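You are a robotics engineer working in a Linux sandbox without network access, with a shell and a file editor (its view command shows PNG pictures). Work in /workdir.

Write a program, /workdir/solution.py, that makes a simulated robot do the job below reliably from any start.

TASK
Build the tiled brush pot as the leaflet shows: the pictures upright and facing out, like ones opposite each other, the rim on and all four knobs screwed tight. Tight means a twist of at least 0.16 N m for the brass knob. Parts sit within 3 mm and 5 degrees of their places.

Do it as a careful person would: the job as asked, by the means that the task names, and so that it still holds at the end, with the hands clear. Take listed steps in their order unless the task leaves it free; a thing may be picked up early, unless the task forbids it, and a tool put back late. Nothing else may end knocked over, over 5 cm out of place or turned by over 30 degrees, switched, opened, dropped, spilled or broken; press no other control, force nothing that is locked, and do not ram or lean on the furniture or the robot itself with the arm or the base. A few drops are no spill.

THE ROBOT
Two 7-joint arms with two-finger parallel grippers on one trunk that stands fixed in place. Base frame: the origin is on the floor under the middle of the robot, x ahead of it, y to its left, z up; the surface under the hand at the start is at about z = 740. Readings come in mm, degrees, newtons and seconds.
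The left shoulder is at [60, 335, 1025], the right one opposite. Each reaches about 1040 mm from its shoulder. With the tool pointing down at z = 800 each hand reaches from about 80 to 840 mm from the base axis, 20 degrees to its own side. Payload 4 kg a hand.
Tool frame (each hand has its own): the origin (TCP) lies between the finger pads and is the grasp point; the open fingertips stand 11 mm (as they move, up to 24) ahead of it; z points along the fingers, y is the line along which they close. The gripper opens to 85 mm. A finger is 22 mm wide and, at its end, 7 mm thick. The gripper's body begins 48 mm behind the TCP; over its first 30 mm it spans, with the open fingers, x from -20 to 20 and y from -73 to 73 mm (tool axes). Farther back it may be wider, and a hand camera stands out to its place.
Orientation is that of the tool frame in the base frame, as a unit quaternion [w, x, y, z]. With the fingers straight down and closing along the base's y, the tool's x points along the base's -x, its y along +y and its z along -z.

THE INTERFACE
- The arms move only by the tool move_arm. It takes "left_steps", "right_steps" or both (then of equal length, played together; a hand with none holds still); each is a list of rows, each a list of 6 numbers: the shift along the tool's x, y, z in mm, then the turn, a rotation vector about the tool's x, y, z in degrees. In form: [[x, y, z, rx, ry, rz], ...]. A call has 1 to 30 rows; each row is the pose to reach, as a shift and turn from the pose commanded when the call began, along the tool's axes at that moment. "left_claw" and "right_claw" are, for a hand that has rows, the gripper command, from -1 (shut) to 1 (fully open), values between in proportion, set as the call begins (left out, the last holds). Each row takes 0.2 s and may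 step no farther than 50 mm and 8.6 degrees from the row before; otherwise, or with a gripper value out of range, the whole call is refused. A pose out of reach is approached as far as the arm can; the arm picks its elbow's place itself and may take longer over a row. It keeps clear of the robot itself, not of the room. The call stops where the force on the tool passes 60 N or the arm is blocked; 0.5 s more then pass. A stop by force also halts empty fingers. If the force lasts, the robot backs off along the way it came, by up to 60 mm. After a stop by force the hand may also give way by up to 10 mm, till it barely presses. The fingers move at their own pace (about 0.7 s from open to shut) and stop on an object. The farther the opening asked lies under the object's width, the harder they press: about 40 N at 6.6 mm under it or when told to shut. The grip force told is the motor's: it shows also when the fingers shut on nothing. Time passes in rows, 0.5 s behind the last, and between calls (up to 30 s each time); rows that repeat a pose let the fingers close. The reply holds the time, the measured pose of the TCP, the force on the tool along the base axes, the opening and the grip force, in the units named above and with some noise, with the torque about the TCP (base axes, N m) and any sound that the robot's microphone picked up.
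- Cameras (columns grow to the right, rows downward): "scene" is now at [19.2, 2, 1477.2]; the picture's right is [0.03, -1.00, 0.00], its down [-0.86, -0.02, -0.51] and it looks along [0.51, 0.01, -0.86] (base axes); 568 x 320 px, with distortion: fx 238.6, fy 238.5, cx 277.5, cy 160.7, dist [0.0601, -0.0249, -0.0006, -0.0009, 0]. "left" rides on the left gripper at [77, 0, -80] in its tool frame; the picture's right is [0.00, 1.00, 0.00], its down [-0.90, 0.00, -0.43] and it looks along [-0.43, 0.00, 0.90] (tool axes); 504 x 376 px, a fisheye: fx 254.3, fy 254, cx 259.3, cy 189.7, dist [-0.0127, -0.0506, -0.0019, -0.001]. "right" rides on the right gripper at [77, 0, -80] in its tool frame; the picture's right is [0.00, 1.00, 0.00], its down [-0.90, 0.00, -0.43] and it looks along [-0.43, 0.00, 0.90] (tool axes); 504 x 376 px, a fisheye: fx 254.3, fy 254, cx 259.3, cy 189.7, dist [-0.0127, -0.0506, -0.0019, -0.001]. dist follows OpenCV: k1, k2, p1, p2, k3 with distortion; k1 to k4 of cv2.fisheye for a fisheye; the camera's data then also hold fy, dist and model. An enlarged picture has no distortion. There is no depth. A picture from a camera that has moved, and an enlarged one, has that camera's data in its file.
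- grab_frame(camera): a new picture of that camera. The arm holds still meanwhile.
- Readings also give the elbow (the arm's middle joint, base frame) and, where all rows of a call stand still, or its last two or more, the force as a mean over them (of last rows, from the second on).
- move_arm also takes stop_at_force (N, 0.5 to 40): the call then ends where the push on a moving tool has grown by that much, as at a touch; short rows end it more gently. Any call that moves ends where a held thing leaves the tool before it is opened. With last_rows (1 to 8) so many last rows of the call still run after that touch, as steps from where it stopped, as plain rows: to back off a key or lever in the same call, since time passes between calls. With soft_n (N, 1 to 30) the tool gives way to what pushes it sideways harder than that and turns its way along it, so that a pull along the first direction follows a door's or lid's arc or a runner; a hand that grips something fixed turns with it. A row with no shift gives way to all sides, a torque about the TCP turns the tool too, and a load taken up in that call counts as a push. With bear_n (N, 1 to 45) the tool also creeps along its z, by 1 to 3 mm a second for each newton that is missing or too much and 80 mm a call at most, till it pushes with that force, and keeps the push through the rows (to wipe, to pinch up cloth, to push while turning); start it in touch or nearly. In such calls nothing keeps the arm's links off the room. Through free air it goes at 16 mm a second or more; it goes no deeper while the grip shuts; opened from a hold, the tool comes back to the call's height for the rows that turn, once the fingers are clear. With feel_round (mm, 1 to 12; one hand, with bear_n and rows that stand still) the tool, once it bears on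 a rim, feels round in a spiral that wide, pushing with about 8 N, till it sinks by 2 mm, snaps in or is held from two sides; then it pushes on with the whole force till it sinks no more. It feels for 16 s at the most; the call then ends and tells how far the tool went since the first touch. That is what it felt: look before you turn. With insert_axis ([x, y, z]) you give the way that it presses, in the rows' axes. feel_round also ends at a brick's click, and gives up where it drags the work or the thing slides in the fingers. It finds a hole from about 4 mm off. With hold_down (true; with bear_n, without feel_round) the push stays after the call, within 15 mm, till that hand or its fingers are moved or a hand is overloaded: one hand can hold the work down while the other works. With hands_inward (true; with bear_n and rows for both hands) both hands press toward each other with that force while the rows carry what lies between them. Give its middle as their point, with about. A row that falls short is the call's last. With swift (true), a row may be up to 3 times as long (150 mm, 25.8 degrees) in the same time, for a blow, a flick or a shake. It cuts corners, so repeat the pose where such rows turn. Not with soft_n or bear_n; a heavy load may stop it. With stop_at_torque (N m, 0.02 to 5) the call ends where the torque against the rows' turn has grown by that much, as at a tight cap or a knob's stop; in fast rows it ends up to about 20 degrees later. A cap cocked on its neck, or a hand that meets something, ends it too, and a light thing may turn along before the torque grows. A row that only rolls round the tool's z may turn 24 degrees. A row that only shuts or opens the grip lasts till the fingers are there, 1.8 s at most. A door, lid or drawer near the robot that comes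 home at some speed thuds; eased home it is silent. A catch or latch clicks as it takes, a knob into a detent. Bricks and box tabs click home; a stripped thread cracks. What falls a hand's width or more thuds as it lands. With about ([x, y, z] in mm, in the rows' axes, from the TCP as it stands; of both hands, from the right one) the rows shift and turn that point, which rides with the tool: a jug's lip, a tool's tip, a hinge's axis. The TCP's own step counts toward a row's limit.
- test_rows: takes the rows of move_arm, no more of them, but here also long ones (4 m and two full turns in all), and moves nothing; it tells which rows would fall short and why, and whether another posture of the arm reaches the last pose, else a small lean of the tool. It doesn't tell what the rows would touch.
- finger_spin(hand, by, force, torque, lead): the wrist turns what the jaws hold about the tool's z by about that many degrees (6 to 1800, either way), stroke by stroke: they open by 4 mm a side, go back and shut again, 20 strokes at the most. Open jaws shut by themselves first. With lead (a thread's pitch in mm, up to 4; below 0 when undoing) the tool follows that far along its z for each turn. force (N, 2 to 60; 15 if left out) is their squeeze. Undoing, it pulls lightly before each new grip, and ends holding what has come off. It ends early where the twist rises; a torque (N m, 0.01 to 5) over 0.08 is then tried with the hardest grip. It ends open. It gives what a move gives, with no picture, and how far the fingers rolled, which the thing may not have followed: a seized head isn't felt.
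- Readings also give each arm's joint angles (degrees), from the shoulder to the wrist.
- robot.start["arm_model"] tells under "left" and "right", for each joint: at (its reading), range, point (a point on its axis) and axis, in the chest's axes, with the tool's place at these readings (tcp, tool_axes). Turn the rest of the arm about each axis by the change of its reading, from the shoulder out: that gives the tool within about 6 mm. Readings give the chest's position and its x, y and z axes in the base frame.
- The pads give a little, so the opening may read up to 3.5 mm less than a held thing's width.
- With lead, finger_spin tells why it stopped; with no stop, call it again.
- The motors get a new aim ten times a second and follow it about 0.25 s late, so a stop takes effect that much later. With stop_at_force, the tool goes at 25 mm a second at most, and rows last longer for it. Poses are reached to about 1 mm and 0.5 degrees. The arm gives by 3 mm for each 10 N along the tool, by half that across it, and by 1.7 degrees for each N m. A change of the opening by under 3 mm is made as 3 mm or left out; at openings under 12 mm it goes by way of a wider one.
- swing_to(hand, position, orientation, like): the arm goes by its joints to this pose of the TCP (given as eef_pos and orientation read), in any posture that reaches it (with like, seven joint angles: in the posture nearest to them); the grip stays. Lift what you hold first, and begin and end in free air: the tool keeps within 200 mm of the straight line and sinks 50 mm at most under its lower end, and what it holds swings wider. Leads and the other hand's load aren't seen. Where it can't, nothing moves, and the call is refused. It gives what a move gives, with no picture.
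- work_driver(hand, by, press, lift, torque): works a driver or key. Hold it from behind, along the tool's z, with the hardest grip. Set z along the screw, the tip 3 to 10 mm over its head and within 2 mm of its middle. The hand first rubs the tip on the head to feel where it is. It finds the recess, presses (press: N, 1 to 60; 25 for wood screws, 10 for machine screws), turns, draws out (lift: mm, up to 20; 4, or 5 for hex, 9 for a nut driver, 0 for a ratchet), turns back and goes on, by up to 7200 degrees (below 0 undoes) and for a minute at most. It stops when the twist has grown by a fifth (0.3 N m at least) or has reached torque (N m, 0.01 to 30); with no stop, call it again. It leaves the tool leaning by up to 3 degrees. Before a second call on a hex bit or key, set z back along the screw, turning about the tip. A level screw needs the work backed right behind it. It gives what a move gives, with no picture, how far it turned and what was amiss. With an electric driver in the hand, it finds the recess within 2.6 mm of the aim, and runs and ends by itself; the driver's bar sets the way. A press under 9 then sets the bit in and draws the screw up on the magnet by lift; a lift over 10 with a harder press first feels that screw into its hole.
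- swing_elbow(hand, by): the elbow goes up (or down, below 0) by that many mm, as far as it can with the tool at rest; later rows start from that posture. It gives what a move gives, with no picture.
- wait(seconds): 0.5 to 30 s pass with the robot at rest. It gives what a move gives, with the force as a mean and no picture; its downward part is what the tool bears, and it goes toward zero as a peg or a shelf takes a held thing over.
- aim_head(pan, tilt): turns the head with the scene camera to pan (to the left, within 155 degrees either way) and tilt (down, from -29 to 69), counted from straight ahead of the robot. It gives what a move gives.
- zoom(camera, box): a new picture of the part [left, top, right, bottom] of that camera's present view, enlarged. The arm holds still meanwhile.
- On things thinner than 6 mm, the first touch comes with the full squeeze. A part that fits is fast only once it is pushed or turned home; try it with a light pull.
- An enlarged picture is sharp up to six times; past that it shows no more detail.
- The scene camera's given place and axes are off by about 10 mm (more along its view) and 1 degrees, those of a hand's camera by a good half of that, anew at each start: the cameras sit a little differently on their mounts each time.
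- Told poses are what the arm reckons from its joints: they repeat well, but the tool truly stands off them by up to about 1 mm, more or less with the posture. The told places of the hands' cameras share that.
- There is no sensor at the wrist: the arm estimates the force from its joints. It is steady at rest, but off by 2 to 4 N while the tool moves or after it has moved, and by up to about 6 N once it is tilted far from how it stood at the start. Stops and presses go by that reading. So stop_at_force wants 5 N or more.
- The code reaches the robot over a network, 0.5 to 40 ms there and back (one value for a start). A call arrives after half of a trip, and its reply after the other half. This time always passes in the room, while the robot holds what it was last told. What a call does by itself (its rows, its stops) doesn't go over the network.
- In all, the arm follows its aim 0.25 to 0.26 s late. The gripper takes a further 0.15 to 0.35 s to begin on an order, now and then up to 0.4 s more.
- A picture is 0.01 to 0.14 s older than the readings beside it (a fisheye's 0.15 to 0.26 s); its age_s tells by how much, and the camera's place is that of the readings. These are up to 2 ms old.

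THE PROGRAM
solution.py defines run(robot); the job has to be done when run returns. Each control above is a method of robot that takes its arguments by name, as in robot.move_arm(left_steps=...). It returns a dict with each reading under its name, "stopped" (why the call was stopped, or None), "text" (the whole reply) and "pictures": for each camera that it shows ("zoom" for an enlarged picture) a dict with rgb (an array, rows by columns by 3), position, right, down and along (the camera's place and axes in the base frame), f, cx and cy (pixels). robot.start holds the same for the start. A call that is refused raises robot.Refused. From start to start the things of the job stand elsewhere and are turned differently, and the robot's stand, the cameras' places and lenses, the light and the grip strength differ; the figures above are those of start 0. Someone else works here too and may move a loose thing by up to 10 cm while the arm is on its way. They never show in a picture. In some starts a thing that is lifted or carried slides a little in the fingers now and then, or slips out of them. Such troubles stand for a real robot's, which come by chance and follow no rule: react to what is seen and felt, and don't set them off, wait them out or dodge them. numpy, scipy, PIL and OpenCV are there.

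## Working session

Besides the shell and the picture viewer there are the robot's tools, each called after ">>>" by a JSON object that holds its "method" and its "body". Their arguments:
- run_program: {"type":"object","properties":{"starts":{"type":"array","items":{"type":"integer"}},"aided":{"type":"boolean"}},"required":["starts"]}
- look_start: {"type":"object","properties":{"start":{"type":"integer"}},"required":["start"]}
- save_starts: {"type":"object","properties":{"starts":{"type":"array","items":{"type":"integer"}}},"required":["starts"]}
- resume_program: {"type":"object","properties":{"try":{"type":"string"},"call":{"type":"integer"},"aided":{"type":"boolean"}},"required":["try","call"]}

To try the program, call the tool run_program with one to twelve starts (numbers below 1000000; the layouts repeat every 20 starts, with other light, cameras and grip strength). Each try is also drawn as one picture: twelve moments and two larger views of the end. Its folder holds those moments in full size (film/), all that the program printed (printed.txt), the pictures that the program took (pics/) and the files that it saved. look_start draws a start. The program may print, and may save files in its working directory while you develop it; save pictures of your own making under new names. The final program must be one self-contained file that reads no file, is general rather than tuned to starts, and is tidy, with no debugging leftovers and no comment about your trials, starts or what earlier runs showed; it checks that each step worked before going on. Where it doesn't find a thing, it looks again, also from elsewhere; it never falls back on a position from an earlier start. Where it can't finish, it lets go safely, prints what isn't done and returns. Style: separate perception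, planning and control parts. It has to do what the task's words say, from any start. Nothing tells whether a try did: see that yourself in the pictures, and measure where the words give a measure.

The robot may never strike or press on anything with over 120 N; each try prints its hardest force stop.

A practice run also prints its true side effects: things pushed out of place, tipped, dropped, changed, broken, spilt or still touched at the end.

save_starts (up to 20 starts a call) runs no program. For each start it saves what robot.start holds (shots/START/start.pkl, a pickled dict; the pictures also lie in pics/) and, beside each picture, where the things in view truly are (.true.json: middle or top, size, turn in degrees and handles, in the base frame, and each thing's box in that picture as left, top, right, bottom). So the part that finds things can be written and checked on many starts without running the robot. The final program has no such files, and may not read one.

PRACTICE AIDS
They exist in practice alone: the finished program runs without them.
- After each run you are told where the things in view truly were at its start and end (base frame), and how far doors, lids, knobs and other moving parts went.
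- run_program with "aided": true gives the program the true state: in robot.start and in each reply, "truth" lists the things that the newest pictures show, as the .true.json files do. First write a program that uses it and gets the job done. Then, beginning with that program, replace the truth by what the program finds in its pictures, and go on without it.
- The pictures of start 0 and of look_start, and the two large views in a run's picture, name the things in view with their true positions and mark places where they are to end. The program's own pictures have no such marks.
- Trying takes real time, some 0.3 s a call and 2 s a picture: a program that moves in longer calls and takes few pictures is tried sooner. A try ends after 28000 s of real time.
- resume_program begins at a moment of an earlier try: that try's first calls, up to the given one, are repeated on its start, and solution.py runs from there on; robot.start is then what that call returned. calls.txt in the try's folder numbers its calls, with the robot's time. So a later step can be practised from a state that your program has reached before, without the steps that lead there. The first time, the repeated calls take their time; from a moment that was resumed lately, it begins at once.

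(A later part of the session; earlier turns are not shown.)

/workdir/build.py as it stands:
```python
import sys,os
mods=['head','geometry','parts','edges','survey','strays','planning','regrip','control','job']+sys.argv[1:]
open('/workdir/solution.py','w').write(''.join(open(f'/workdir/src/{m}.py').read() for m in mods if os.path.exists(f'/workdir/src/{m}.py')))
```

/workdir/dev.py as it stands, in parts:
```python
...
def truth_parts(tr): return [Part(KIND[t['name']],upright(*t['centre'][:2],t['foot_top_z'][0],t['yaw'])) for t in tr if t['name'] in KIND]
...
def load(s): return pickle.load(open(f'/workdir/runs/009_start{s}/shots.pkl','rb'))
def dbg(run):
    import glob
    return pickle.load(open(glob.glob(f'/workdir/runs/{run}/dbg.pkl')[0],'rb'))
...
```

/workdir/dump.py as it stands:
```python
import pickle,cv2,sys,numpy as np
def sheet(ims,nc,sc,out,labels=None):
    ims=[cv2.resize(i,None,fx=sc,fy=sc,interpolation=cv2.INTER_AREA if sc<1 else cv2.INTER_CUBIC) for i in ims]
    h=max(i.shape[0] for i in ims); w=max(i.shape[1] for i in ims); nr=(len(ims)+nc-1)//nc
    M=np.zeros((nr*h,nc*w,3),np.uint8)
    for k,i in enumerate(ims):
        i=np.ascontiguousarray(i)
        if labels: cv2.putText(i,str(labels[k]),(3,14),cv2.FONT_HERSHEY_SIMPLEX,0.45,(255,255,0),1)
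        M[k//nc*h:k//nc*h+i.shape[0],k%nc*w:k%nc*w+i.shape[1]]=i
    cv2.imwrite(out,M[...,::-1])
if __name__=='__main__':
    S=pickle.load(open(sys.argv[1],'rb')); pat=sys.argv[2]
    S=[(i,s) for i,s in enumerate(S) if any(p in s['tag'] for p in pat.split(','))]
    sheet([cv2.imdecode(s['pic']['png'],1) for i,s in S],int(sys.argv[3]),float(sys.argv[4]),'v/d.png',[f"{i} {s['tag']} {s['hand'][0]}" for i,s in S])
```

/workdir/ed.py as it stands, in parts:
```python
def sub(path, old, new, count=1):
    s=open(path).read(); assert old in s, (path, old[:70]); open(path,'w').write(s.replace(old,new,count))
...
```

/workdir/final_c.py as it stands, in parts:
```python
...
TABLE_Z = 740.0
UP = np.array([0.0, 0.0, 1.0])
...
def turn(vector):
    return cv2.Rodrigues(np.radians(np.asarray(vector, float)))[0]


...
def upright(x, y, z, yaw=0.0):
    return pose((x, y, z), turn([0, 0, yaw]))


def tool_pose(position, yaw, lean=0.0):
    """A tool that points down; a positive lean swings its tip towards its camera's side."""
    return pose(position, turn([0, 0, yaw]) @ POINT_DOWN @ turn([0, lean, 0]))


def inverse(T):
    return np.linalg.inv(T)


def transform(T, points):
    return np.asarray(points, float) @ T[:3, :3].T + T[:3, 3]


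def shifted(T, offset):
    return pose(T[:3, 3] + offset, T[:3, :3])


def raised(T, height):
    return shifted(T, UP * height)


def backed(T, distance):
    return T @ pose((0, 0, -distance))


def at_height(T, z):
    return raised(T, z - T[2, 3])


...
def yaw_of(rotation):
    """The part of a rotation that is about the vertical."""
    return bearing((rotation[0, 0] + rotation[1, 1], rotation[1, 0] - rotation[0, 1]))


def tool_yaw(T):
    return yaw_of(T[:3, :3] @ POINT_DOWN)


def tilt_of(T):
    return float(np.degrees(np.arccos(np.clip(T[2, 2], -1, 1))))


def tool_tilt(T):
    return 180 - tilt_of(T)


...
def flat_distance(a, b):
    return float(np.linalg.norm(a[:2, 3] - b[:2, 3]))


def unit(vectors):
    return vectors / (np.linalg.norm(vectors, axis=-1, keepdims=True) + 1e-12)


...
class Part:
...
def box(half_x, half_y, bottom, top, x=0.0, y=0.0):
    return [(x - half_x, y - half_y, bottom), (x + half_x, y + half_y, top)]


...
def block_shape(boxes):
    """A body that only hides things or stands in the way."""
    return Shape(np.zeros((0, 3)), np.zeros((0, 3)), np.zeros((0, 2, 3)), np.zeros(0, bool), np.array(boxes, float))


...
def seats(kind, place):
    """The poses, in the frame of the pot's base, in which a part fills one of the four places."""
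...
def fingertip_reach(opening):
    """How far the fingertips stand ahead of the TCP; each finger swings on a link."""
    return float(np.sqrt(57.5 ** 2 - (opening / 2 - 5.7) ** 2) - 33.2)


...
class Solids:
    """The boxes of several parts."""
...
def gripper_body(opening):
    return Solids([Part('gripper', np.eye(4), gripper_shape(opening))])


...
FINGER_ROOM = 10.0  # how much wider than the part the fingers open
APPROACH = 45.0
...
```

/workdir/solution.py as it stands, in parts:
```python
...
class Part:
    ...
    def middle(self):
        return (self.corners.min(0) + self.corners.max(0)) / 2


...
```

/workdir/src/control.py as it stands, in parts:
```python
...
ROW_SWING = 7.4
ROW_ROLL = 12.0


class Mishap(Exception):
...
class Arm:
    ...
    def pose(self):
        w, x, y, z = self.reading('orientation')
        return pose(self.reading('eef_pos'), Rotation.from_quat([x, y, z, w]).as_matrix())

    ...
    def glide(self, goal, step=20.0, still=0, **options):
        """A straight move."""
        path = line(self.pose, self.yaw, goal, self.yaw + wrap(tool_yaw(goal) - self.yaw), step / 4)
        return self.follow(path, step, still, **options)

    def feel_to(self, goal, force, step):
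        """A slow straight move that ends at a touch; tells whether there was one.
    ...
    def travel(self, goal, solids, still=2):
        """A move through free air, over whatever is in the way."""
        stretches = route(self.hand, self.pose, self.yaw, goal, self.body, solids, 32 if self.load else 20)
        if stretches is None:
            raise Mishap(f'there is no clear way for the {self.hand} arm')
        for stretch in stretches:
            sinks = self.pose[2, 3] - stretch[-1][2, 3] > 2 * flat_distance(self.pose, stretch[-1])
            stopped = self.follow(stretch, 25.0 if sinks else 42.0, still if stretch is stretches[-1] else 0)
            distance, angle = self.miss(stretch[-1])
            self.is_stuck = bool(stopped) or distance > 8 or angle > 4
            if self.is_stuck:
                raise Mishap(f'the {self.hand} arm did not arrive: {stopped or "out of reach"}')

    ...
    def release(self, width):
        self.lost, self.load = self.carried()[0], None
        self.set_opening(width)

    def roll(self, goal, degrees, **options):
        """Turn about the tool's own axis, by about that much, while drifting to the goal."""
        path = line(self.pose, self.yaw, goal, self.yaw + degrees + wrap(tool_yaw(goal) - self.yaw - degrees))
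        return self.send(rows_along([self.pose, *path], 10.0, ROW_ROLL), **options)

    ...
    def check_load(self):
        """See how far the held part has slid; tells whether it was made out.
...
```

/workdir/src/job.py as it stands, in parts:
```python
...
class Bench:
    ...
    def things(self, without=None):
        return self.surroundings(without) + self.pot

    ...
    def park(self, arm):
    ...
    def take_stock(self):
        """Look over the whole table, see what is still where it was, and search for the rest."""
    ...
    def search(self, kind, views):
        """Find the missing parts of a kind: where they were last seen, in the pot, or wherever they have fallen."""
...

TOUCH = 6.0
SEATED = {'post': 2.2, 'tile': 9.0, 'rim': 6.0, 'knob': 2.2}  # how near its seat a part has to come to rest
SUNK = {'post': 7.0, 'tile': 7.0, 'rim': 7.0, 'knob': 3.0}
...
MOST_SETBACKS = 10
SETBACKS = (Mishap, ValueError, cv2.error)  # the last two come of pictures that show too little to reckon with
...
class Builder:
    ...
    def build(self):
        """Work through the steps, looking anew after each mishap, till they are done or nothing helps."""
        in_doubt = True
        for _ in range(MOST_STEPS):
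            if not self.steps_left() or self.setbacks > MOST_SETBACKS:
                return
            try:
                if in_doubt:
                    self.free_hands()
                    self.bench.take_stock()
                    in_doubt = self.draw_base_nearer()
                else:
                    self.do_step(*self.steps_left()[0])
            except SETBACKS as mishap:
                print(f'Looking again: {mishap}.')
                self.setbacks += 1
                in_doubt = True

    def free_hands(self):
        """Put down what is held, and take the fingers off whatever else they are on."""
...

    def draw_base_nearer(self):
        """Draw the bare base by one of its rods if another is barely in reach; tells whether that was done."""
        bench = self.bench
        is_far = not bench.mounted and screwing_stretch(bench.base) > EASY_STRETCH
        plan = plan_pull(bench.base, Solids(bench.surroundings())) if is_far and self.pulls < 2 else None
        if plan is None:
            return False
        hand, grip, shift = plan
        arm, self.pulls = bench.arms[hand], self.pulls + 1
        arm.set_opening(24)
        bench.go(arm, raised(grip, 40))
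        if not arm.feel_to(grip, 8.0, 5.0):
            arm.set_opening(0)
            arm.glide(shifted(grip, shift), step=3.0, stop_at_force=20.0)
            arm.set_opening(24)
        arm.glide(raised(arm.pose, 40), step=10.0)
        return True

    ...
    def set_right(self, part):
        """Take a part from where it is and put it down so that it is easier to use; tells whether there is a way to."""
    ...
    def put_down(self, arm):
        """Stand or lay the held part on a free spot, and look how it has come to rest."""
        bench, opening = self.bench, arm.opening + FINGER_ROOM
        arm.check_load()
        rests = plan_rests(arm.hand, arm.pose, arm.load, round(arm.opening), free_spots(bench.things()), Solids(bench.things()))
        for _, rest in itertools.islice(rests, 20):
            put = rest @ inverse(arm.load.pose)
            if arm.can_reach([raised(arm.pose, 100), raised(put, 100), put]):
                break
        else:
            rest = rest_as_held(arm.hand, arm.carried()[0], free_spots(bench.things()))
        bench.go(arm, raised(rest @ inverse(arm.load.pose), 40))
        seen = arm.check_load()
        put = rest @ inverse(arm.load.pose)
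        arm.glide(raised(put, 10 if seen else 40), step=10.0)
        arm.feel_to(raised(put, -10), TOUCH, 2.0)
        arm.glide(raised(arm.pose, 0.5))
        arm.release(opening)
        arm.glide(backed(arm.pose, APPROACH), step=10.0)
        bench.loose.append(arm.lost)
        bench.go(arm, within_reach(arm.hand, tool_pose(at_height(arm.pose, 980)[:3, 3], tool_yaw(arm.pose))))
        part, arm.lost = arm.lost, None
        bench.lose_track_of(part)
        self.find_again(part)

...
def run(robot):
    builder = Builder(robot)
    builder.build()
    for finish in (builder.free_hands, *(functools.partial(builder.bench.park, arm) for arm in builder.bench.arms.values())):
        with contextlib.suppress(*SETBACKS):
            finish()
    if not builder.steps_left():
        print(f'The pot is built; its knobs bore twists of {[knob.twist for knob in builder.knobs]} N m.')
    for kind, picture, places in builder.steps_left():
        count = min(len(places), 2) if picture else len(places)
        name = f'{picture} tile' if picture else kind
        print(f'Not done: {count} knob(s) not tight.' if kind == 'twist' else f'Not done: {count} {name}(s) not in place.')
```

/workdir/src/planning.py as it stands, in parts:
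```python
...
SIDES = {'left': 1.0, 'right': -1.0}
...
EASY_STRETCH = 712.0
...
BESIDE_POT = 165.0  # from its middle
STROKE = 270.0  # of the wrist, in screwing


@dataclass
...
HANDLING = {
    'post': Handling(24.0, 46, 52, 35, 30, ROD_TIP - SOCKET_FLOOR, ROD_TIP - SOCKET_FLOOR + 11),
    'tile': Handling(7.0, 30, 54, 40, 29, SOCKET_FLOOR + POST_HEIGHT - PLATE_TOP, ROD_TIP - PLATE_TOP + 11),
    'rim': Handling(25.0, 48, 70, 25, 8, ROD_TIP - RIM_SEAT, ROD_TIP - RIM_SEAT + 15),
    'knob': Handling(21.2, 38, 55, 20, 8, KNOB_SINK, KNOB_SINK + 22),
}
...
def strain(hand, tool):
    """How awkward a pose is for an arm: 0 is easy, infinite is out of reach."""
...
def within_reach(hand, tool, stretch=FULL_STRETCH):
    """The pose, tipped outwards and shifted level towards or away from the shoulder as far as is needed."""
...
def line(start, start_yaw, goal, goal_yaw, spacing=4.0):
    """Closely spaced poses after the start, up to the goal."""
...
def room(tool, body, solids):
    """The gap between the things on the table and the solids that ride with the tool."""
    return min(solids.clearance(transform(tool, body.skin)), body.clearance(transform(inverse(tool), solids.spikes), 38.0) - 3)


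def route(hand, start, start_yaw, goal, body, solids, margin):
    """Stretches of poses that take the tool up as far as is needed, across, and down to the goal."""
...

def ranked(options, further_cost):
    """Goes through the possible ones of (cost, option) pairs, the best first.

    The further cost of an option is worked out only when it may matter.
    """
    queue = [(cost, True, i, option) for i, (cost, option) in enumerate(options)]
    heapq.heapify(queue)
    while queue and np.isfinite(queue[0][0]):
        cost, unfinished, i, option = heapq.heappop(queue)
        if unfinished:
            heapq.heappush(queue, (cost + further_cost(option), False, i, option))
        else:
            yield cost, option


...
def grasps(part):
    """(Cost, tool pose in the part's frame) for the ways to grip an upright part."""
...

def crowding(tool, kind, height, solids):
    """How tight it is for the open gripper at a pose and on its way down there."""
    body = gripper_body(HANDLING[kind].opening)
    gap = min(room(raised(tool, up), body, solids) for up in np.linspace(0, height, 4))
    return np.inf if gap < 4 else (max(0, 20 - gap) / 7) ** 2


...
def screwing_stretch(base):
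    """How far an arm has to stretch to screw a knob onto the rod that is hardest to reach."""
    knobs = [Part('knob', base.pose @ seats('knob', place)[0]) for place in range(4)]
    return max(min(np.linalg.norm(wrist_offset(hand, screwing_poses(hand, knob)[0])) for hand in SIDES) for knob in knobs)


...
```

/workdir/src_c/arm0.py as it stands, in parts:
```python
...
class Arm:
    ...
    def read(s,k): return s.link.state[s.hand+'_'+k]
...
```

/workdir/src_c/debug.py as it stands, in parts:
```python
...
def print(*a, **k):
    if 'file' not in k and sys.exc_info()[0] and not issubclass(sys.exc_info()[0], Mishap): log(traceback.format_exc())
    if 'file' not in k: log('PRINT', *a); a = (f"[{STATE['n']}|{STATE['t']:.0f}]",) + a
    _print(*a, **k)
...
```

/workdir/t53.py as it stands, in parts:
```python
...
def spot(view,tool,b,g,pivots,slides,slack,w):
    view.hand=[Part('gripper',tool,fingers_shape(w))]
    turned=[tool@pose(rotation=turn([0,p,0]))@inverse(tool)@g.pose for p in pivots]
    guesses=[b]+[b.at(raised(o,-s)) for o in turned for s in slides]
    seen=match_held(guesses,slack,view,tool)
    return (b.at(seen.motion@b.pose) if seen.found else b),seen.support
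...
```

```bash
cd /workdir && grep -n "pick (\|set_right\|PRINT" runs/043_start74/log.txt | head -40; grep -n "pick (\|set_right\|PRINT" runs/042_start74/log.txt | tail; grep -n "pick (\|set_right\|PRINT" runs/024_start34/log.txt | tail; ls runs | tr '\n' ' '
```

```text
95:[58|110] > pick ('left', 'knob', array([ 658.2, -139.4,  739.9]), 1, 'tilt', 15)
119:[72|138] PRINT dropped
232:[99|193] > set_right knob None [511.2 -66.1 750.5] tilt 88
239:[106|230]   fit#131 set_right knobx1 v39x1 s0.65 d[-1.  -0.3  0.1] r[-0.   0.3 -0.2] vs truth [-0.8 -0.5  0.5] yaw -140.2
325:[130|264] < set_right True
326:[130|264] > set_right knob None [488.6 -94.6 751.1] tilt 88
333:[137|292]   fit#193 set_right knobx1 v45x1 s0.59 d[ 1.4  0.2 -0.4] r[-0.5 -0.6  0.1] vs truth [ 2.  -0.4  0.7] yaw 131.8
420:[162|332] < set_right True
421:[162|332] PRINT RECOVERED knob
423:[162|332] > pick ('right', 'tile', array([ 473.4, -230.8,  752.4]), 1, 'tilt', 15)
446:[174|360] PRINT dropped
569:[229|472] > set_right tile fish [574.7 -45.6 752.9] tilt 80
582:[242|504]   fit#328 set_right tilex1 v75x1 s0.68 d[ 0.6 -0.3  0.5] r[-0.7  0.1  0. ] vs truth [ 1.3  0.2 -0.6] yaw 2.4
629:[267|543] < set_right True
630:[267|543] > set_right tile fish [430.  -95.4 742.4] tilt 89
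637:[274|566]   fit#350 set_right tilex1 v81x1 s0.62 d[ 0.8 -0.6  0.8] r[-0.1 -0.5 -0. ] vs truth [ 1.8 -0.   0.2] yaw -0.7
686:[301|608] < set_right True
687:[301|608] PRINT RECOVERED tile
689:[301|608] > pick ('right', 'knob', array([ 557.8, -372.4,  739.7]), 1, 'tilt', 15)
712:[314|631] PRINT dropped
827:[343|690] > set_right knob None [ 532.  -401.6  753.9] tilt 178
835:[351|722]   fit#460 set_right knobx1 v100x1 s0.06 d[-0.9  0.3 -0.4] r[ 0.1  0.2 -0. ] vs truth [-2.9  1.8  3.5] yaw 116.8
836:[351|722] PRINT the knob is not where it was
947:[380|781] > set_right knob None [ 534.5 -402.   750.1] tilt 179
954:[387|812]   fit#536 set_right knobx1 v112x1 s0.62 d[ 0.  -0.8  0.3] r[-0.3 -0.3  0.7] vs truth [0.5 0.2 0.4] yaw -56.3
1042:[413|865] < set_right True
1043:[413|865] > set_right knob None [ 546.6 -425.7  750.8] tilt 88
1052:[422|891]   fit#598 set_right knobx1 v118x1 s0.42 d[-0.2 -1.1 -0.4] r[-0.9 -0.2  0.5] vs truth [ 1.4 -0.7  0.4] yaw 134.5
1139:[447|929] < set_right True
1140:[447|929] PRINT RECOVERED knob
1142:[447|929] > pick ('right', 'post', array([397.8, 201.4, 752.8]), 2, 'tilt', 0)
1168:[461|959] PRINT dropped
1264:[493|1028] > set_right post None [562.6 -49.4 753.4] tilt 90
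1271:[500|1051]   fit#729 set_right postx1 v139x1 s0.64 d[ 1.8  0.4 -1. ] r[-0.2 -0.   0. ] vs truth [1.4 0.  0.4] yaw 90.0
1320:[524|1082] < set_right True
1321:[524|1082] > set_right post None [545.8 -94.8 751.9] tilt 90
1327:[530|1111]   fit#754 set_right postx1 v145x1 s0.66 d[ 0.6 -1.1  0.2] r[ 0.  -0.1 -0. ] vs truth [1.4 0.1 0.1] yaw -0.8
1377:[555|1147] < set_right True
1378:[555|1147] PRINT RECOVERED post
1380:[555|1147] > pick ('right', 'knob', array([ 545.8, -424.9,  739.3]), 1, 'tilt', 15)
1801:[922|1548] < set_right True
1804:[922|1548] > set_right tile flower [ 430.5 -424.3  743.9] tilt 91
1811:[929|1565]   fit#816 set_right tilex1 v253x1 s0.61 d[ 0.1 -0.4 -0.3] r[ 0.1  0.5 -0.1] vs truth [0.6 0.3 0.6] yaw -0.7
1859:[953|1600] < set_right True
1862:[953|1600] > set_right tile flower [ 430.7 -424.8  743.7] tilt 90
1869:[960|1617]   fit#838 set_right tilex1 v259x1 s0.60 d[ 0.3 -0.3 -0.9] r[-0.2  1.4 -0.1] vs truth [ 1.1 -0.1 -0.2] yaw 0.3
1876:[965|1626] PRINT Looking again: the fingers did not shut on the tile.
2101:[1070|1838] PRINT Looking again: no flower part is to be seen.
2254:[1147|2008] PRINT Looking again: no flower part is to be seen.
2258:[1150|2019] PRINT Not done: 1 flower tile(s) not in place.
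1101:[598|1258] PRINT Looking again: no knob can be brought to the pot.
1135:[615|1281] > set_right knob None [572.   41.5 768.8] tilt 1
1137:[616|1290] < set_right False
1138:[616|1290] PRINT Looking again: no knob can be brought to the pot.
1172:[633|1313] > set_right knob None [572.   41.5 768.8] tilt 1
1174:[634|1322] < set_right False
1175:[634|1322] PRINT Looking again: no knob can be brought to the pot.
1209:[651|1347] > set_right knob None [572.   41.5 768.8] tilt 1
1211:[652|1356] < set_right False
1212:[652|1356] PRINT Looking again: no knob can be brought to the pot.
002_start1 003_start1 004_start1 005_start0 006_start0 007_start0 008_start0 009_start1 009_start12 009_start2 009_start3 009_start4 009_start8 010_start0 011_start0 012_start0 012_start1 013_start2 014_start0 014_start1 014_start2 014_start3 014_start4 014_start5 015_start10 015_start11 015_start6 015_start7 015_start8 015_start9 016_start20 016_start21 016_start22 016_start23 016_start24 016_start25 016_start32 016_start33 016_start34 016_start35 016_start36 016_start37 017_start36 018_start36 019_start36 020_start35 021_start35 022_start0 023_start0 024_start20 024_start21 024_start22 024_start23 024_start24 024_start25 024_start32 024_start33 024_start34 024_start35 024_start36 024_start37 025_start21 026_start21 027_start40 027_start43 027_start46 027_start49 028_start41 028_start45 028_start50 028_start56 029_start60 029_start61 029_start62 029_start63 029_start64 029_start65 030_start65 031_start65 032_start65 033_start65 034_start65 035_start66 035_start67 035_start68 035_start69 035_start70 036_start68 037_start24 037_start32 037_start39 037_start68 038_start71 038_start72 038_start73 038_start74 038_start75 038_start88 039_start76 039_start77 039_start78 039_start79 039_start82 039_start84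 040_start76 041_start71 041_start76 041_start77 042_start73 042_start74 042_start76 042_start77 043_start68 043_start71 043_start74 043_start77 044_start80 044_start81 044_start91 044_start95 044_start96 044_start97 045_start96 046_start116 046_start83 046_start85 046_start86 046_start87 046_start89 047_start102 047_start104 047_start108 047_start90 047_start92 048_start108 049_start108 050_start96 051_start96 052_start96 053_start13 053_start18 053_start76 053_start96 054_start136 054_start156 054_start93 054_start94 054_start98 054_start99 
```

```bash
cd /workdir && cat > t70.py <<'EOF'
exec(open('dev.py').read())
for run in ('042_start74','024_start34','016_start34'):
    try: D=dbg(run)
    except Exception as e: print(run,e); continue
    seen=set()
    for f in D['fits']:
        for k,p in f['others']:
            if k in('leaflet',):
                key=tuple(np.round(p[:3,3]))+(round(yaw_of(p)),)
                if key not in seen: seen.add(key); print(run,k,key)
EOF
python t70.py; grep -n "pick (" runs/024_start34/log.txt | grep knob; grep -n "pick (" runs/016_start34/log.txt | grep knob; cat runs/038_start74/printed.txt; python - <<'EOF'
import json
for s in range(20):
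    import glob
    T={}
    for f in glob.glob(f'/workdir/shots/{s}/pics/*.true.json'):
        for t in json.load(open(f))['things']: T[(t['name'],tuple(t['centre']))]=t
    print(s,[ (t['centre'][:2],t['yaw']) for t in T.values() if t['name'] in('pot base','leaflet')],[t['centre'][:2] for t in T.values() if 'knob' in t['name']])
EOF
```

```text
042_start74 leaflet (np.float64(722.0), np.float64(-18.0), np.float64(740.0), 0)
042_start74 leaflet (np.float64(720.0), np.float64(-16.0), np.float64(740.0), 0)
042_start74 leaflet (np.float64(720.0), np.float64(-14.0), np.float64(740.0), 0)
042_start74 leaflet (np.float64(720.0), np.float64(-18.0), np.float64(740.0), 0)
024_start34 list index out of range
016_start34 leaflet (np.float64(714.0), np.float64(-22.0), np.float64(740.0), 0)
529:[290|463] > pick ('left', 'knob', array([ 657.5, -137.7,  739.7]), 1, 'tilt', 15)
723:[410|803] > pick ('right', 'knob', array([ 558.6, -371.5,  739.5]), 0, 'tilt', 0)
917:[531|1140] > pick ('right', 'knob', array([446.2,  22.7, 739.7]), 2, 'tilt', 30)
445:[322|520] > pick ('left', 'knob', array([ 657.8, -138. ,  739.9]), 1, 'tilt', 15)
538:[379|745] > pick ('right', 'knob', array([ 558.5, -371.4,  739.7]), 0, 'tilt', 0)
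636:[441|970] > pick ('right', 'knob', array([446.2,  22.6, 739.7]), 2, 'tilt', 15)
The pot is built; its knobs bore twists of [0.3, 0.3, 0.3, 0.3] N m.
0 [([454.0, 30.0], 167.0)] [[580.0, 49.0], [334.0, -307.0], [493.0, -431.0], [482.0, -301.0]]
1 [([530.0, -121.0], 20.0)] [[425.0, -436.0], [530.0, -540.0], [341.0, -166.0], [698.0, -419.0]]
2 [([408.0, 59.0], -124.0)] [[652.0, -292.0], [525.0, -77.0], [651.0, -176.0], [563.0, -336.0]]
3 [([454.0, 84.0], -89.0)] [[790.0, -244.0], [421.0, -14.0], [706.0, -332.0], [578.0, -104.0]]
4 [([596.0, -17.0], 25.0)] [[634.0, -165.0], [392.0, -415.0], [467.0, -94.0], [747.0, -349.0]]
5 [([468.0, -141.0], -176.0)] [[551.0, -480.0], [578.0, -431.0], [447.0, -509.0], [667.0, -458.0]]
6 [([507.0, 83.0], 172.0)] [[481.0, -20.0], [624.0, -325.0], [680.0, -184.0], [354.0, -182.0]]
7 [([523.0, -19.0], -7.0)] [[636.0, -328.0], [403.0, -276.0], [404.0, -77.0], [782.0, -395.0]]
8 [([635.0, -57.0], -52.0)] [[504.0, -39.0], [428.0, -225.0], [439.0, -297.0], [449.0, -444.0]]
9 [([540.0, -100.0], -70.0)] [[455.0, -419.0], [653.0, -389.0], [618.0, -471.0], [386.0, -505.0]]
10 [([479.0, 34.0], -175.0)] [[525.0, -356.0], [461.0, -101.0], [688.0, -414.0], [605.0, -519.0]]
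11 [([571.0, -9.0], 108.0)] [[401.0, -362.0], [403.0, -3.0], [469.0, -521.0], [456.0, -425.0]]
12 [([640.0, -83.0], -171.0)] [[531.0, -199.0], [392.0, -219.0], [505.0, -7.0], [504.0, -506.0]]
13 [([594.0, -7.0], 8.0)] [[626.0, -326.0], [744.0, -118.0], [695.0, -194.0], [539.0, -386.0]]
14 [([551.0, 63.0], -99.0)] [[681.0, 77.0], [558.0, -373.0], [446.0, 22.0], [658.0, -139.0]]
15 [([547.0, 28.0], -94.0)] [[433.0, -10.0], [516.0, -457.0], [405.0, -164.0], [622.0, -502.0]]
16 [([506.0, 100.0], 180.0)] [[299.0, -139.0], [529.0, -67.0], [278.0, -62.0], [309.0, -261.0]]
17 [([576.0, -54.0], -66.0)] [[353.0, -118.0], [586.0, -442.0], [469.0, -494.0], [667.0, -259.0]]
18 [([472.0, 96.0], -80.0)] [[546.0, -190.0], [749.0, -88.0], [496.0, -367.0], [631.0, -192.0]]
19 [([617.0, -111.0], -125.0)] [[648.0, -491.0], [401.0, -199.0], [438.0, -449.0], [447.0, -503.0]]
```

```bash
cd /workdir && cat > t71.py <<'EOF'
exec(open('dev.py').read())
def scene(lx=720,ly=-16,lyaw=0,knobs=(0,1,2,3),base=(550,64,-100),stand=(492,195,-94),rack=(440,-231,-90)):
    b=Part('base',upright(*base[:2],740,base[2]))
    m=[Part(k,b.pose@seats(k,i)[0]) for k in('post','tile') for i in range(4)]+[Part('rim',b.pose@seats('rim',0)[0])]
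    m+=[Part('knob',at_height(b.pose@seats('knob',i)[0],869)) for i in knobs]
    return b,[b]+m+[Part('leaflet',upright(lx,ly,740,lyaw)),Part('stand',upright(*stand[:2],740,stand[2])),Part('rack',upright(*rack[:2],740,rack[2]))]
if __name__=='__main__':
    b,_=scene()
    print([ (b.pose@seats('knob',i)[0])[:2,3] for i in range(4)])
    b,others=scene(knobs=(0,2,3))
    knob=Part('knob',upright(681,77,740,159))
    for name,oth in (('built',others),('bare',[b]+others[-3:])):
        S=Solids(oth); body=gripper_body(38)
        print(name)
        for cost,g in grasps(knob):
            t=knob.pose@g
            gap=min(room(raised(t,up),body,S) for up in np.linspace(0,55,4))
            gl=min(room(raised(t,up),body,Solids(oth[-3:-2])) for up in np.linspace(0,55,4))
            gp=min(room(raised(t,up),body,Solids(oth[:-3])) for up in np.linspace(0,55,4))
            if gap>-6: print(round(tool_yaw(t)),round(tool_tilt(t)),cost,'gap',round(gap,1),'leaflet',round(gl,1),'pot',round(gp,1),[round(strain(h,raised(t,55)),1) for h in SIDES])
    p=json.load(open('runs/054_start94/pics/794_zoom.json'))
    R=np.c_[p['right'],p['down'],p['along']]; U,_,V=np.linalg.svd(R); cam=pose(p['position'],U@V)
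    mount=pose((77,0,-80),np.c_[(0,1,0),(-.9026,0,-.4305),(-.4305,0,.9026)])
    tool=cam@inverse(mount); print(tool,tool_tilt(tool),tool_yaw(tool))
    S=Solids(others); body=gripper_body(21)
    print('up',[round(room(raised(tool,u),body,S),1) for u in range(-20,160,10)])
    print('back',[round(room(backed(tool,u),body,S),1) for u in range(0,160,10)])
    print('back,up',[round(room(raised(backed(tool,45),u),body,S),1) for u in range(0,160,10)])
EOF
python t71.py
```

```text
[array([513.5 , 116.13]), array([497.87,  27.5 ]), array([586.5 ,  11.87]), array([602.13, 100.5 ])]
built
159 0 0.0 gap -1.6 leaflet -1.6 pot 11.5 [0.2, inf]
-171 0 0.0 gap -1.6 leaflet -1.6 pot 11.1 [0.2, inf]
-141 0 0.0 gap 0.9 leaflet 0.9 pot 8.4 [0.2, inf]
-111 0 0.0 gap -4.3 leaflet -3.7 pot -4.3 [0.2, inf]
-81 0 0.0 gap -4.3 leaflet -3.8 pot -4.3 [0.2, inf]
-51 0 0.0 gap -0.2 leaflet -0.2 pot 5.2 [2.3, inf]
9 0 0.0 gap -2.9 leaflet 17.5 pot -2.9 [1.1, inf]
39 0 0.0 gap -2.9 leaflet 0.9 pot -2.9 [0.2, inf]
69 0 0.0 gap -4.3 leaflet -3.7 pot -4.3 [0.2, inf]
99 0 0.0 gap -4.3 leaflet -3.8 pot -4.3 [0.2, inf]
129 0 0.0 gap -0.2 leaflet -0.2 pot 5.2 [0.2, inf]
-171 15 1.5 gap -4.3 leaflet 16.6 pot -4.3 [0.0, 0.1]
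-141 15 1.5 gap -5.4 leaflet 2.6 pot -5.4 [0.0, 0.0]
-111 15 1.5 gap -4.9 leaflet -0.7 pot -4.9 [0.4, 0.5]
-81 15 1.5 gap -5.9 leaflet -5.9 pot -0.3 [5.1, 4.3]
-51 15 1.5 gap -5.9 leaflet -5.9 pot 9.1 [inf, inf]
-21 15 1.5 gap -2.1 leaflet 6.2 pot -2.1 [inf, inf]
9 15 1.5 gap -2.1 leaflet 5.6 pot -2.1 [inf, inf]
39 15 1.5 gap -2.6 leaflet -2.6 pot 3.6 [4.2, inf]
129 15 1.5 gap -5.2 leaflet 0.6 pot -5.2 [0.0, inf]
-51 15 2.5 gap -5.2 leaflet 0.6 pot -5.2 [1.7, inf]
9 15 2.5 gap -5.5 leaflet 16.6 pot -5.5 [0.6, 1.3]
69 15 2.5 gap -4.9 leaflet -0.7 pot -4.9 [0.4, 1.5]
99 15 2.5 gap -5.9 leaflet -5.9 pot -0.3 [4.8, 4.3]
bare
159 0 0.0 gap -1.6 leaflet -1.6 pot 26.1 [0.2, inf]
-171 0 0.0 gap -1.6 leaflet -1.6 pot 25.2 [0.2, inf]
-141 0 0.0 gap 0.9 leaflet 0.9 pot 24.0 [0.2, inf]
-111 0 0.0 gap -3.7 leaflet -3.7 pot 7.1 [0.2, inf]
-81 0 0.0 gap -3.8 leaflet -3.8 pot 13.7 [0.2, inf]
-51 0 0.0 gap -0.2 leaflet -0.2 pot 25.5 [2.3, inf]
9 0 0.0 gap 14.6 leaflet 17.5 pot 14.6 [1.1, inf]
39 0 0.0 gap 0.9 leaflet 0.9 pot 11.4 [0.2, inf]
69 0 0.0 gap -3.7 leaflet -3.7 pot 7.1 [0.2, inf]
99 0 0.0 gap -3.8 leaflet -3.8 pot 13.7 [0.2, inf]
129 0 0.0 gap -0.2 leaflet -0.2 pot 26.2 [0.2, inf]
159 15 1.5 gap -4.5 leaflet 10.1 pot -4.5 [0.0, 2.3]
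-171 15 1.5 gap 0.3 leaflet 16.6 pot 0.3 [0.0, 0.1]
-141 15 1.5 gap -0.1 leaflet 2.6 pot -0.1 [0.0, 0.0]
-111 15 1.5 gap -0.7 leaflet -0.7 pot 7.1 [0.4, 0.5]
-81 15 1.5 gap -5.9 leaflet -5.9 pot 24.1 [5.1, 4.3]
-51 15 1.5 gap -5.9 leaflet -5.9 pot 25.5 [inf, inf]
-21 15 1.5 gap 4.1 leaflet 6.2 pot 4.1 [inf, inf]
9 15 1.5 gap 5.6 leaflet 5.6 pot 14.6 [inf, inf]
39 15 1.5 gap -2.6 leaflet -2.6 pot 26.4 [4.2, inf]
99 15 1.5 gap -1.1 leaflet -1.1 pot -0.8 [0.0, inf]
129 15 1.5 gap 0.6 leaflet 0.6 pot 1.5 [0.0, inf]
-81 15 2.5 gap -1.1 leaflet -1.1 pot -0.8 [0.0, inf]
-51 15 2.5 gap 0.6 leaflet 0.6 pot 1.5 [1.7, inf]
9 15 2.5 gap 0.3 leaflet 16.6 pot 0.3 [0.6, 1.3]
69 15 2.5 gap -0.7 leaflet -0.7 pot 7.1 [0.4, 1.5]
99 15 2.5 gap -5.9 leaflet -5.9 pot 24.1 [4.8, 4.3]
[[  0.     1.     0.   681.04]
 [  0.87  -0.     0.49  66.81]
 [  0.49  -0.    -0.87 790.58]
 [  0.     0.     0.     1.  ]] 29.037277755131896 -90.23718628874276
up [-1.7, -1.6, 1.3, 0.0, -1.2, 1.6, 4.0, 6.3, 15.1, 19.7, 26.4, 33.1, 35.0, 35.0, 35.0, 35.0, 35.0, 35.0]
back [1.3, 0.9, 0.5, 1.3, 5.0, 8.6, 11.7, 17.0, 24.3, 31.9, 35.0, 35.0, 35.0, 35.0, 35.0, 35.0]
back,up [6.2, 9.0, 13.2, 16.9, 24.4, 32.4, 35.0, 35.0, 35.0, 35.0, 35.0, 35.0, 35.0, 35.0, 35.0, 35.0]
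```

```bash
cd /workdir && cat > t72.py <<'EOF'
exec(open('dev.py').read())
import glob,re
L={}
for f in sorted(glob.glob('runs/*/dbg.pkl')):
    s=int(re.search(r'start(\d+)',f).group(1))%20
    if s in L: continue
    try: D=pickle.load(open(f,'rb'))
    except Exception: continue
    for ft in D['fits']:
        o=dict(ft['others'])
        if all(k in o for k in('leaflet','stand','rack')):
            L[s]={k:o[k] for k in('leaflet','stand','rack')}; break
for s in range(20):
    T={}
    for f in glob.glob(f'/workdir/shots/{s}/pics/*.true.json'):
        for t in json.load(open(f))['things']: T[(t['name'],tuple(t['centre']))]=t
    P=truth_parts(T.values())
    if s not in L: print(s,'none'); continue
    L[s]['parts']=[(p.kind,p.pose) for p in P]
    lf=L[s]['leaflet']; b=[p for p in P if p.kind=='base'][0]
    rel=lambda p: transform(inverse(lf),p.pose[:3,3])[:2].round()
    print(s,lf[:2,3].round(),round(yaw_of(lf)),'base',rel(b),'knobs',[(tuple(rel(p).astype(int).tolist()),round(flat_distance(p.pose,b.pose))) for p in P if p.kind=='knob'])
pickle.dump(L,open('layouts.pkl','wb'))
EOF
python t72.py
```

```text
0 [738. 114.] 8 base [-293.  -44.] knobs [((-166, -42), 127), ((-459, -361), 358), ((-318, -506), 463), ((-311, -375), 332)]
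1 [ 678. -138.] -4 base [-149.    7.] knobs [((-232, -315), 332), ((-120, -411), 419), ((-334, -51), 194), ((40, -279), 342)]
2 [716.  10.] 0 base [-308.   49.] knobs [((-64, -302), 427), ((-191, -87), 179), ((-65, -186), 338), ((-153, -346), 424)]
3 [802.  72.] -8 base [-346.  -37.] knobs [((32, -315), 470), ((-365, -138), 103), ((-39, -413), 486), ((-197, -205), 225)]
4 [814. -28.] 6 base [-216.   34.] knobs [((-193, -117), 153), ((-460, -341), 447), ((-352, -29), 150), ((-100, -312), 365)]
5 [712. -42.] 6 base [-253.  -73.] knobs [((-206, -419), 349), ((-174, -373), 310), ((-312, -437), 369), ((-88, -409), 374)]
6 [742. -70.] 0 base [-235.  153.] knobs [((-261, 50), 106), ((-118, -255), 424), ((-62, -114), 318), ((-388, -112), 306)]
7 [766.  54.] 4 base [-248.  -56.] knobs [((-156, -372), 329), ((-385, -304), 284), ((-370, -105), 132), ((-15, -449), 457)]
8 [790. -10.] -2 base [-153.  -52.] knobs [((-285, -39), 132), ((-354, -228), 267), ((-341, -299), 310), ((-326, -446), 429)]
9 [ 732. -186.] -8 base [-202.   58.] knobs [((-242, -269), 330), ((-50, -212), 310), ((-73, -298), 379), ((-298, -364), 433)]
10 [714.  12.] 0 base [-235.   22.] knobs [((-189, -368), 393), ((-253, -113), 136), ((-26, -426), 494), ((-109, -531), 567)]
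11 [716.   0.] -10 base [-141.  -34.] knobs [((-247, -411), 392), ((-308, -57), 168), ((-153, -556), 522), ((-182, -464), 432)]
12 [804.  36.] -4 base [-155. -130.] knobs [((-256, -253), 159), ((-393, -283), 283), ((-295, -64), 155), ((-261, -562), 444)]
13 [798.  38.] -4 base [-200.  -59.] knobs [((-146, -375), 321), ((-43, -159), 187), ((-87, -239), 213), ((-229, -441), 383)]
14 [714. -22.] 0 base [-163.   85.] knobs [((-33, 99), 131), ((-156, -351), 436), ((-268, 44), 113), ((-56, -117), 229)]
15 [740.  -6.] -6 base [-195.   14.] knobs [((-305, -36), 120), ((-176, -472), 486), ((-317, -192), 239), ((-66, -506), 535)]
16 [650. -40.] 0 base [-144.  140.] knobs [((-351, -99), 316), ((-121, -27), 169), ((-372, -22), 280), ((-341, -221), 411)]
17 [742. -28.] -6 base [-162.  -43.] knobs [((-377, -130), 232), ((-112, -428), 388), ((-223, -492), 453), ((-50, -238), 224)]
18 [756. 196.] -8 base [-267. -139.] knobs [((-154, -411), 295), ((33, -282), 333), ((-179, -594), 464), ((-70, -402), 329)]
19 [ 778. -140.] 4 base [-159.   40.] knobs [((-154, -341), 381), ((-380, -33), 233), ((-361, -285), 382), ((-356, -339), 427)]
```

```bash
cd /workdir && cp -r src src_c_bak 2>/dev/null; diff -r src_c src >/dev/null && echo same; rm -rf src_c_bak; cat > t73.py <<'EOF'
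exec(open('dev.py').read())
from multiprocessing import Pool
def leaf(step): return block_shape([box(160 - z / 1.75, 212, z, z + step, x=157) for z in np.arange(0,280,step)])
def kg(leans):
    tip=fingertip_reach(21.2); r=[]
    for lean in leans:
        low=pose((5*np.sign(lean),0,-tip)); h=1.5+6*abs(np.sin(np.radians(lean)))
        r+=[tool_pose((0,0,h),yaw,lean)@low for yaw in range(0,360,30)]
    return r
def best(knob,S,leans):
    body=gripper_body(38); g=-99
    for gr in kg(leans):
        t=knob.pose@gr
        if min(strain(h,raised(t,55)) for h in SIDES)>20: continue
        g=max(g,min(room(raised(t,up),body,S) for up in np.linspace(0,55,4)))
    return g
def one(i):
    rng=np.random.default_rng(i)
    lx=rng.uniform(660,800); ly=rng.uniform(-100,100)
    L=upright(lx,ly,740,rng.uniform(-8,8))
    bx=-rng.uniform(141,235); by=rng.uniform(-130,130)
    b=Part('base',L@upright(bx,by,0,rng.uniform(0,90)))
    while 1:
        k=Part('knob',L@upright(-rng.uniform(38,140),by+rng.uniform(-150,150),0,rng.uniform(0,30)))
        if flat_distance(k.pose,b.pose)>103: break
    m=[Part(kk,b.pose@seats(kk,j)[0]) for kk in('post','tile') for j in range(4)]+[Part('rim',b.pose@seats('rim',0)[0])]
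    kn=[Part('knob',at_height(b.pose@seats('knob',j)[0],869)) for j in range(4)]
    l20,l10=Part('leaflet',L,leaf(20)),Part('leaflet',L,leaf(10))
    r=[best(k,Solids([b,l20]+m+kn),(0,15,-15)),best(k,Solids([b,l10]+m+kn),(0,7,-7,15,-15)),best(k,Solids([b,l10]+m),(0,7,-7,15,-15)),best(k,Solids([b,l10]),(0,7,-7,15,-15))]
    return [bx,transform(inverse(L),k.pose[:3,3])[0],flat_distance(k.pose,b.pose)]+r
with Pool(4) as p: R=np.array(p.map(one,range(300)))
np.save('t73.npy',R)
print('share infeasible',(R[:,3:]<4).mean(0),'reach',(R[:,3:]<-50).mean(0))
print(R[(R[:,4]<4)&(R[:,4]>-50)].round())
EOF
nproc; time python t73.py
```

```text
same
2
share infeasible [0.09 0.06 0.06 0.  ] reach [0. 0. 0. 0.]
[[-230. -122.  111.    2.    2.    2.   11.]
 [-155. -108.  113.    3.    3.    3.   13.]
 [-171.  -41.  132.   -4.    4.    4.    7.]
 [-143.  -53.  116.    3.    3.    3.    6.]
 [-207.  -82.  125.    3.    3.    3.   13.]
 [-179.  -39.  140.   -0.    1.    1.    8.]
 [-214. -115.  111.   -1.   -1.   -1.   -1.]
 [-159.  -41.  135.    1.    2.    2.   12.]
 [-186.  -69.  131.   -4.    1.    1.   14.]
 [-197.  -53.  144.    1.    1.    1.   12.]
 [-197.  -94.  103.   -3.    0.    0.   20.]
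 [-203. -107.  116.   -0.   -0.   -0.    8.]
 [-163.  -79.  109.   -1.   -1.   -1.   10.]
 [-169. -125.  107.   -3.   -3.   -3.    9.]
 [-145.  -39.  115.   -1.   -1.   -1.    7.]
 [-162.  -54.  109.   -4.   -0.   -0.    4.]
 [-158.  -72.  107.    2.    2.    2.   11.]]
real	3m59.200s
user	7m21.469s
sys	0m23.194s
```

```bash
cd /workdir && python - <<'EOF'
from ed import sub
sub('src/planning.py','''def ranked(options, further_cost):''','''def way_out(hand, tool, body, solids):
    """The end of the short rise, straight or slanting, that has the most room for a tool in a tight spot."""
    directions = [UP, -tool[:3, 2], *(turn(UP * heading) @ (0.5, 0, 1) for heading in range(0, 360, 45))]
    ends = [within_reach(hand, shifted(tool, 60 * unit(direction))) for direction in directions]
    yaw = tool_yaw(tool)
    return max(ends, key=lambda end: np.mean([min(room(one, body, solids), TIGHT_GAP) for one in line(tool, yaw, end, yaw)]))


def ranked(options, further_cost):''')
sub('src/planning.py','''STROKE = 270.0  # of the wrist, in screwing
''','''STROKE = 270.0  # of the wrist, in screwing
TIGHT_GAP = 8.0  # between the gripper and what stands round it
''')
sub('src/planning.py','''def crowding(tool, kind, height, solids):
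    """How tight it is for the open gripper at a pose and on its way down there."""
    body = gripper_body(HANDLING[kind].opening)
    gap = min(room(raised(tool, up), body, solids) for up in np.linspace(0, height, 4))
    return np.inf if gap < 4 else (max(0, 20 - gap) / 7) ** 2
''','''def least_room(tool, kind, height, solids):
    """The narrowest gap that the open gripper has at a pose and on its way down there."""
    body = gripper_body(HANDLING[kind].opening)
    return min(room(raised(tool, up), body, solids) for up in np.linspace(0, height, 4))


def crowding(tool, kind, height, solids):
    gap = least_room(tool, kind, height, solids)
    return np.inf if gap < 4 else (max(0, 20 - gap) / 7) ** 2


def is_hemmed_in(part, solids):
    """Whether every grip on an upright part that an arm reaches is a tight fit."""
    height = HANDLING[part.kind].look_from
    picks = [part.pose @ grasp for _, grasp in grasps(part)]
    reached = [pick for pick in picks if any(strain(hand, raised(pick, height)) < 10 for hand in SIDES)]
    return all(least_room(pick, part.kind, height, solids) < TIGHT_GAP for pick in reached)
''')
sub('src/control.py','''        stretches = route(self.hand, self.pose, self.yaw, goal, self.body, solids, 32 if self.load else 20)
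        if stretches is None:
''','''        def plan():
            return route(self.hand, self.pose, self.yaw, goal, self.body, solids, 32 if self.load else 20)

        stretches = plan()
        if stretches is None and room(self.pose, self.body, solids) < TIGHT_GAP:
            self.feel_to(way_out(self.hand, self.pose, self.body, solids), 10.0, 5.0)
            stretches = plan()
        if stretches is None:
''')
sub('src/control.py','''    def roll(self, goal, degrees, **options):''','''    def set_down(self, lowest):
        """Lower the held part till it rests on something, let go and draw the fingers back."""
        self.feel_to(lowest, TOUCH, 2.0)
        self.glide(raised(self.pose, 0.5))
        self.release(self.opening + FINGER_ROOM)
        self.glide(backed(self.pose, APPROACH), step=10.0)

    def roll(self, goal, degrees, **options):''')
sub('src/control.py','''ROW_ROLL = 12.0
''','''ROW_ROLL = 12.0
TOUCH = 6.0  # N
''')
sub('src/job.py','''TOUCH = 6.0
SEATED''','''SEATED''')
sub('src/job.py','''        bench, opening = self.bench, arm.opening + FINGER_ROOM
        arm.check_load()
''','''        bench = self.bench
        arm.check_load()
''')
sub('src/job.py','''        arm.feel_to(raised(put, -10), TOUCH, 2.0)
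        arm.glide(raised(arm.pose, 0.5))
        arm.release(opening)
        arm.glide(backed(arm.pose, APPROACH), step=10.0)
''','''        arm.set_down(raised(put, -10))
''')
sub('src/job.py','''                    in_doubt = self.draw_base_nearer()
''','''                    in_doubt = self.prepare()
''')
sub('src/job.py','''    def draw_base_nearer(self):
        """Draw the bare base by one of its rods if another is barely in reach; tells whether that was done."""
        bench = self.bench
        is_far = not bench.mounted and screwing_stretch(bench.base) > EASY_STRETCH
''','''    def finish(self):
        """Leave the hands empty and clear; a part that cannot be taken to a free spot is set down where it is."""
        with contextlib.suppress(*SETBACKS):
            self.free_hands()
        for arm in self.bench.arms.values():
            with contextlib.suppress(*SETBACKS):
                if arm.load:
                    arm.set_down(at_height(arm.pose, TABLE_Z))
                self.bench.park(arm)

    def prepare(self):
        """Make room to work while the base is still bare; tells whether the table has to be looked at anew."""
        if self.bench.mounted:
            return False
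        if self.draw_base_nearer():
            return True
        if self.setbacks < MOST_SETBACKS / 2:
            self.move_knobs_aside()
        return False

    def move_knobs_aside(self):
        """Move the knobs that the pot would hem in once it has grown."""
        bench = self.bench
        grown = [Part(kind, bench.base.pose @ seats(kind, place)[0]) for kind in KIT for place in range(KIT[kind])]
        for knob in [part for part in bench.loose if part.kind == 'knob' and tilt_of(part.pose) < 5]:
            if is_hemmed_in(knob, Solids(bench.things(without=knob) + grown)):
                self.set_right(knob)

    def draw_base_nearer(self):
        """Draw the base by one of its rods if another is barely in reach; tells whether that was done."""
        bench = self.bench
        is_far = screwing_stretch(bench.base) > EASY_STRETCH
''')
sub('src/job.py','''    for finish in (builder.free_hands, *(functools.partial(builder.bench.park, arm) for arm in builder.bench.arms.values())):
        with contextlib.suppress(*SETBACKS):
            finish()
''','''    builder.finish()
''')
EOF
cat > t74.py <<'EOF'
exec(open('dev.py').read())
L=pickle.load(open('layouts.pkl','rb'))
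KIT = {'post': 4, 'tile': 4, 'rim': 1, 'knob': 4}
for s in range(20):
    P=[Part(*p) for p in L[s]['parts']]+[Part('leaflet',L[s]['leaflet'])]
    b=[p for p in P if p.kind=='base'][0]
    grown = [Part(kind, b.pose @ seats(kind, place)[0]) for kind in KIT for place in range(KIT[kind])]
    out=[]
    for k in [p for p in P if p.kind=='knob']:
        def bestgap(S):
            picks=[k.pose@g for _,g in grasps(k)]
            return round(max([least_room(p,'knob',55,S) for p in picks if any(strain(h,raised(p,55))<10 for h in SIDES)],default=-99))
        out.append((bestgap(Solids([p for p in P if p is not k]+grown)),bestgap(Solids([p for p in P if p is not k and p.kind not in('post','tile','rim')]+grown))))
    print(s,out)
EOF
time python t74.py
```

```text
0 [(28, 28), (35, 35), (35, 35), (17, 19)]
1 [(35, 35), (35, 35), (35, 35), (35, 35)]
2 [(35, 35), (35, 35), (29, 35), (35, 35)]
3 [(35, 35), (7, 7), (35, 35), (35, 35)]
4 [(22, 35), (35, 35), (35, 35), (31, 35)]
5 [(33, 33), (35, 35), (35, 35), (35, 35)]
6 [(-1, 15), (35, 35), (16, 28), (25, 30)]
7 [(34, 34), (22, 26), (24, 24), (35, 35)]
8 [(20, 20), (35, 35), (32, 32), (35, 35)]
9 [(35, 35), (18, 26), (35, 35), (35, 35)]
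10 [(35, 35), (10, 34), (35, 35), (35, 35)]
11 [(25, 27), (35, 35), (35, 35), (35, 35)]
12 [(29, 35), (35, 35), (35, 35), (35, 35)]
13 [(35, 35), (21, 21), (20, 33), (35, 35)]
14 [(-2, -2), (35, 35), (9, 9), (35, 35)]
15 [(23, 23), (35, 35), (35, 35), (35, 35)]
16 [(35, 35), (20, 32), (35, 35), (19, 30)]
17 [(35, 35), (35, 35), (35, 35), (19, 34)]
18 [(35, 35), (35, 35), (35, 35), (35, 35)]
19 [(35, 35), (35, 35), (21, 25), (33, 33)]
real	0m22.476s
user	0m21.241s
sys	0m0.995s
```

```bash
cd /workdir && python - <<'EOF'
from ed import sub
sub('src/job.py','''            if is_hemmed_in(knob, Solids(bench.things(without=knob) + grown)):''','''            if is_hemmed_in(knob, Solids([*bench.fixtures, bench.base, *grown])):''')
EOF
cat > src/exp16.py <<'EOF'


def _run(robot):
    builder = Builder(robot); bench = builder.bench
    bench.base = Part('base', upright(550, 64, 740, -100))
    for k in ('post', 'tile'):
        for i in range(4): bench.mounted[k, i] = Part(k, seats(k, i)[0])
    bench.mounted['rim', 0] = Part('rim', seats('rim', 0)[0])
    for i in (0, 2, 3): bench.mounted['knob', i] = Part('knob', at_height(seats('knob', i)[0], 129))
    bench.fixtures = [Part('leaflet', upright(720, -16, 740, 0)), Part('stand', upright(492, 195, 740, -94)), Part('rack', upright(440, -231, 740, -90))]
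    arm = bench.arms['right']
    arm.load = arm.gripped = Part('knob', inverse(arm.pose) @ upright(681, 77, 760.5, 0))
    print('room', room(arm.pose, arm.body, Solids(bench.things())))
    builder.finish()
    print('loose', [(p.kind, p.middle, tilt_of(p.pose)) for p in bench.loose])
EOF
cat > src/exp17.py <<'EOF'


def _run(robot):
    builder = Builder(robot); bench = builder.bench
    bench.take_stock()
    print('before', [p.middle.round() for p in bench.loose if p.kind == 'knob'])
    print(builder.prepare())
    print('after', [(p.middle.round(), round(tilt_of(p.pose))) for p in bench.loose if p.kind == 'knob'])
    builder.finish()
EOF
python build.py debug exp16; python -c "import ast;ast.parse(open('solution.py').read())"
```

```text
(no output)
```

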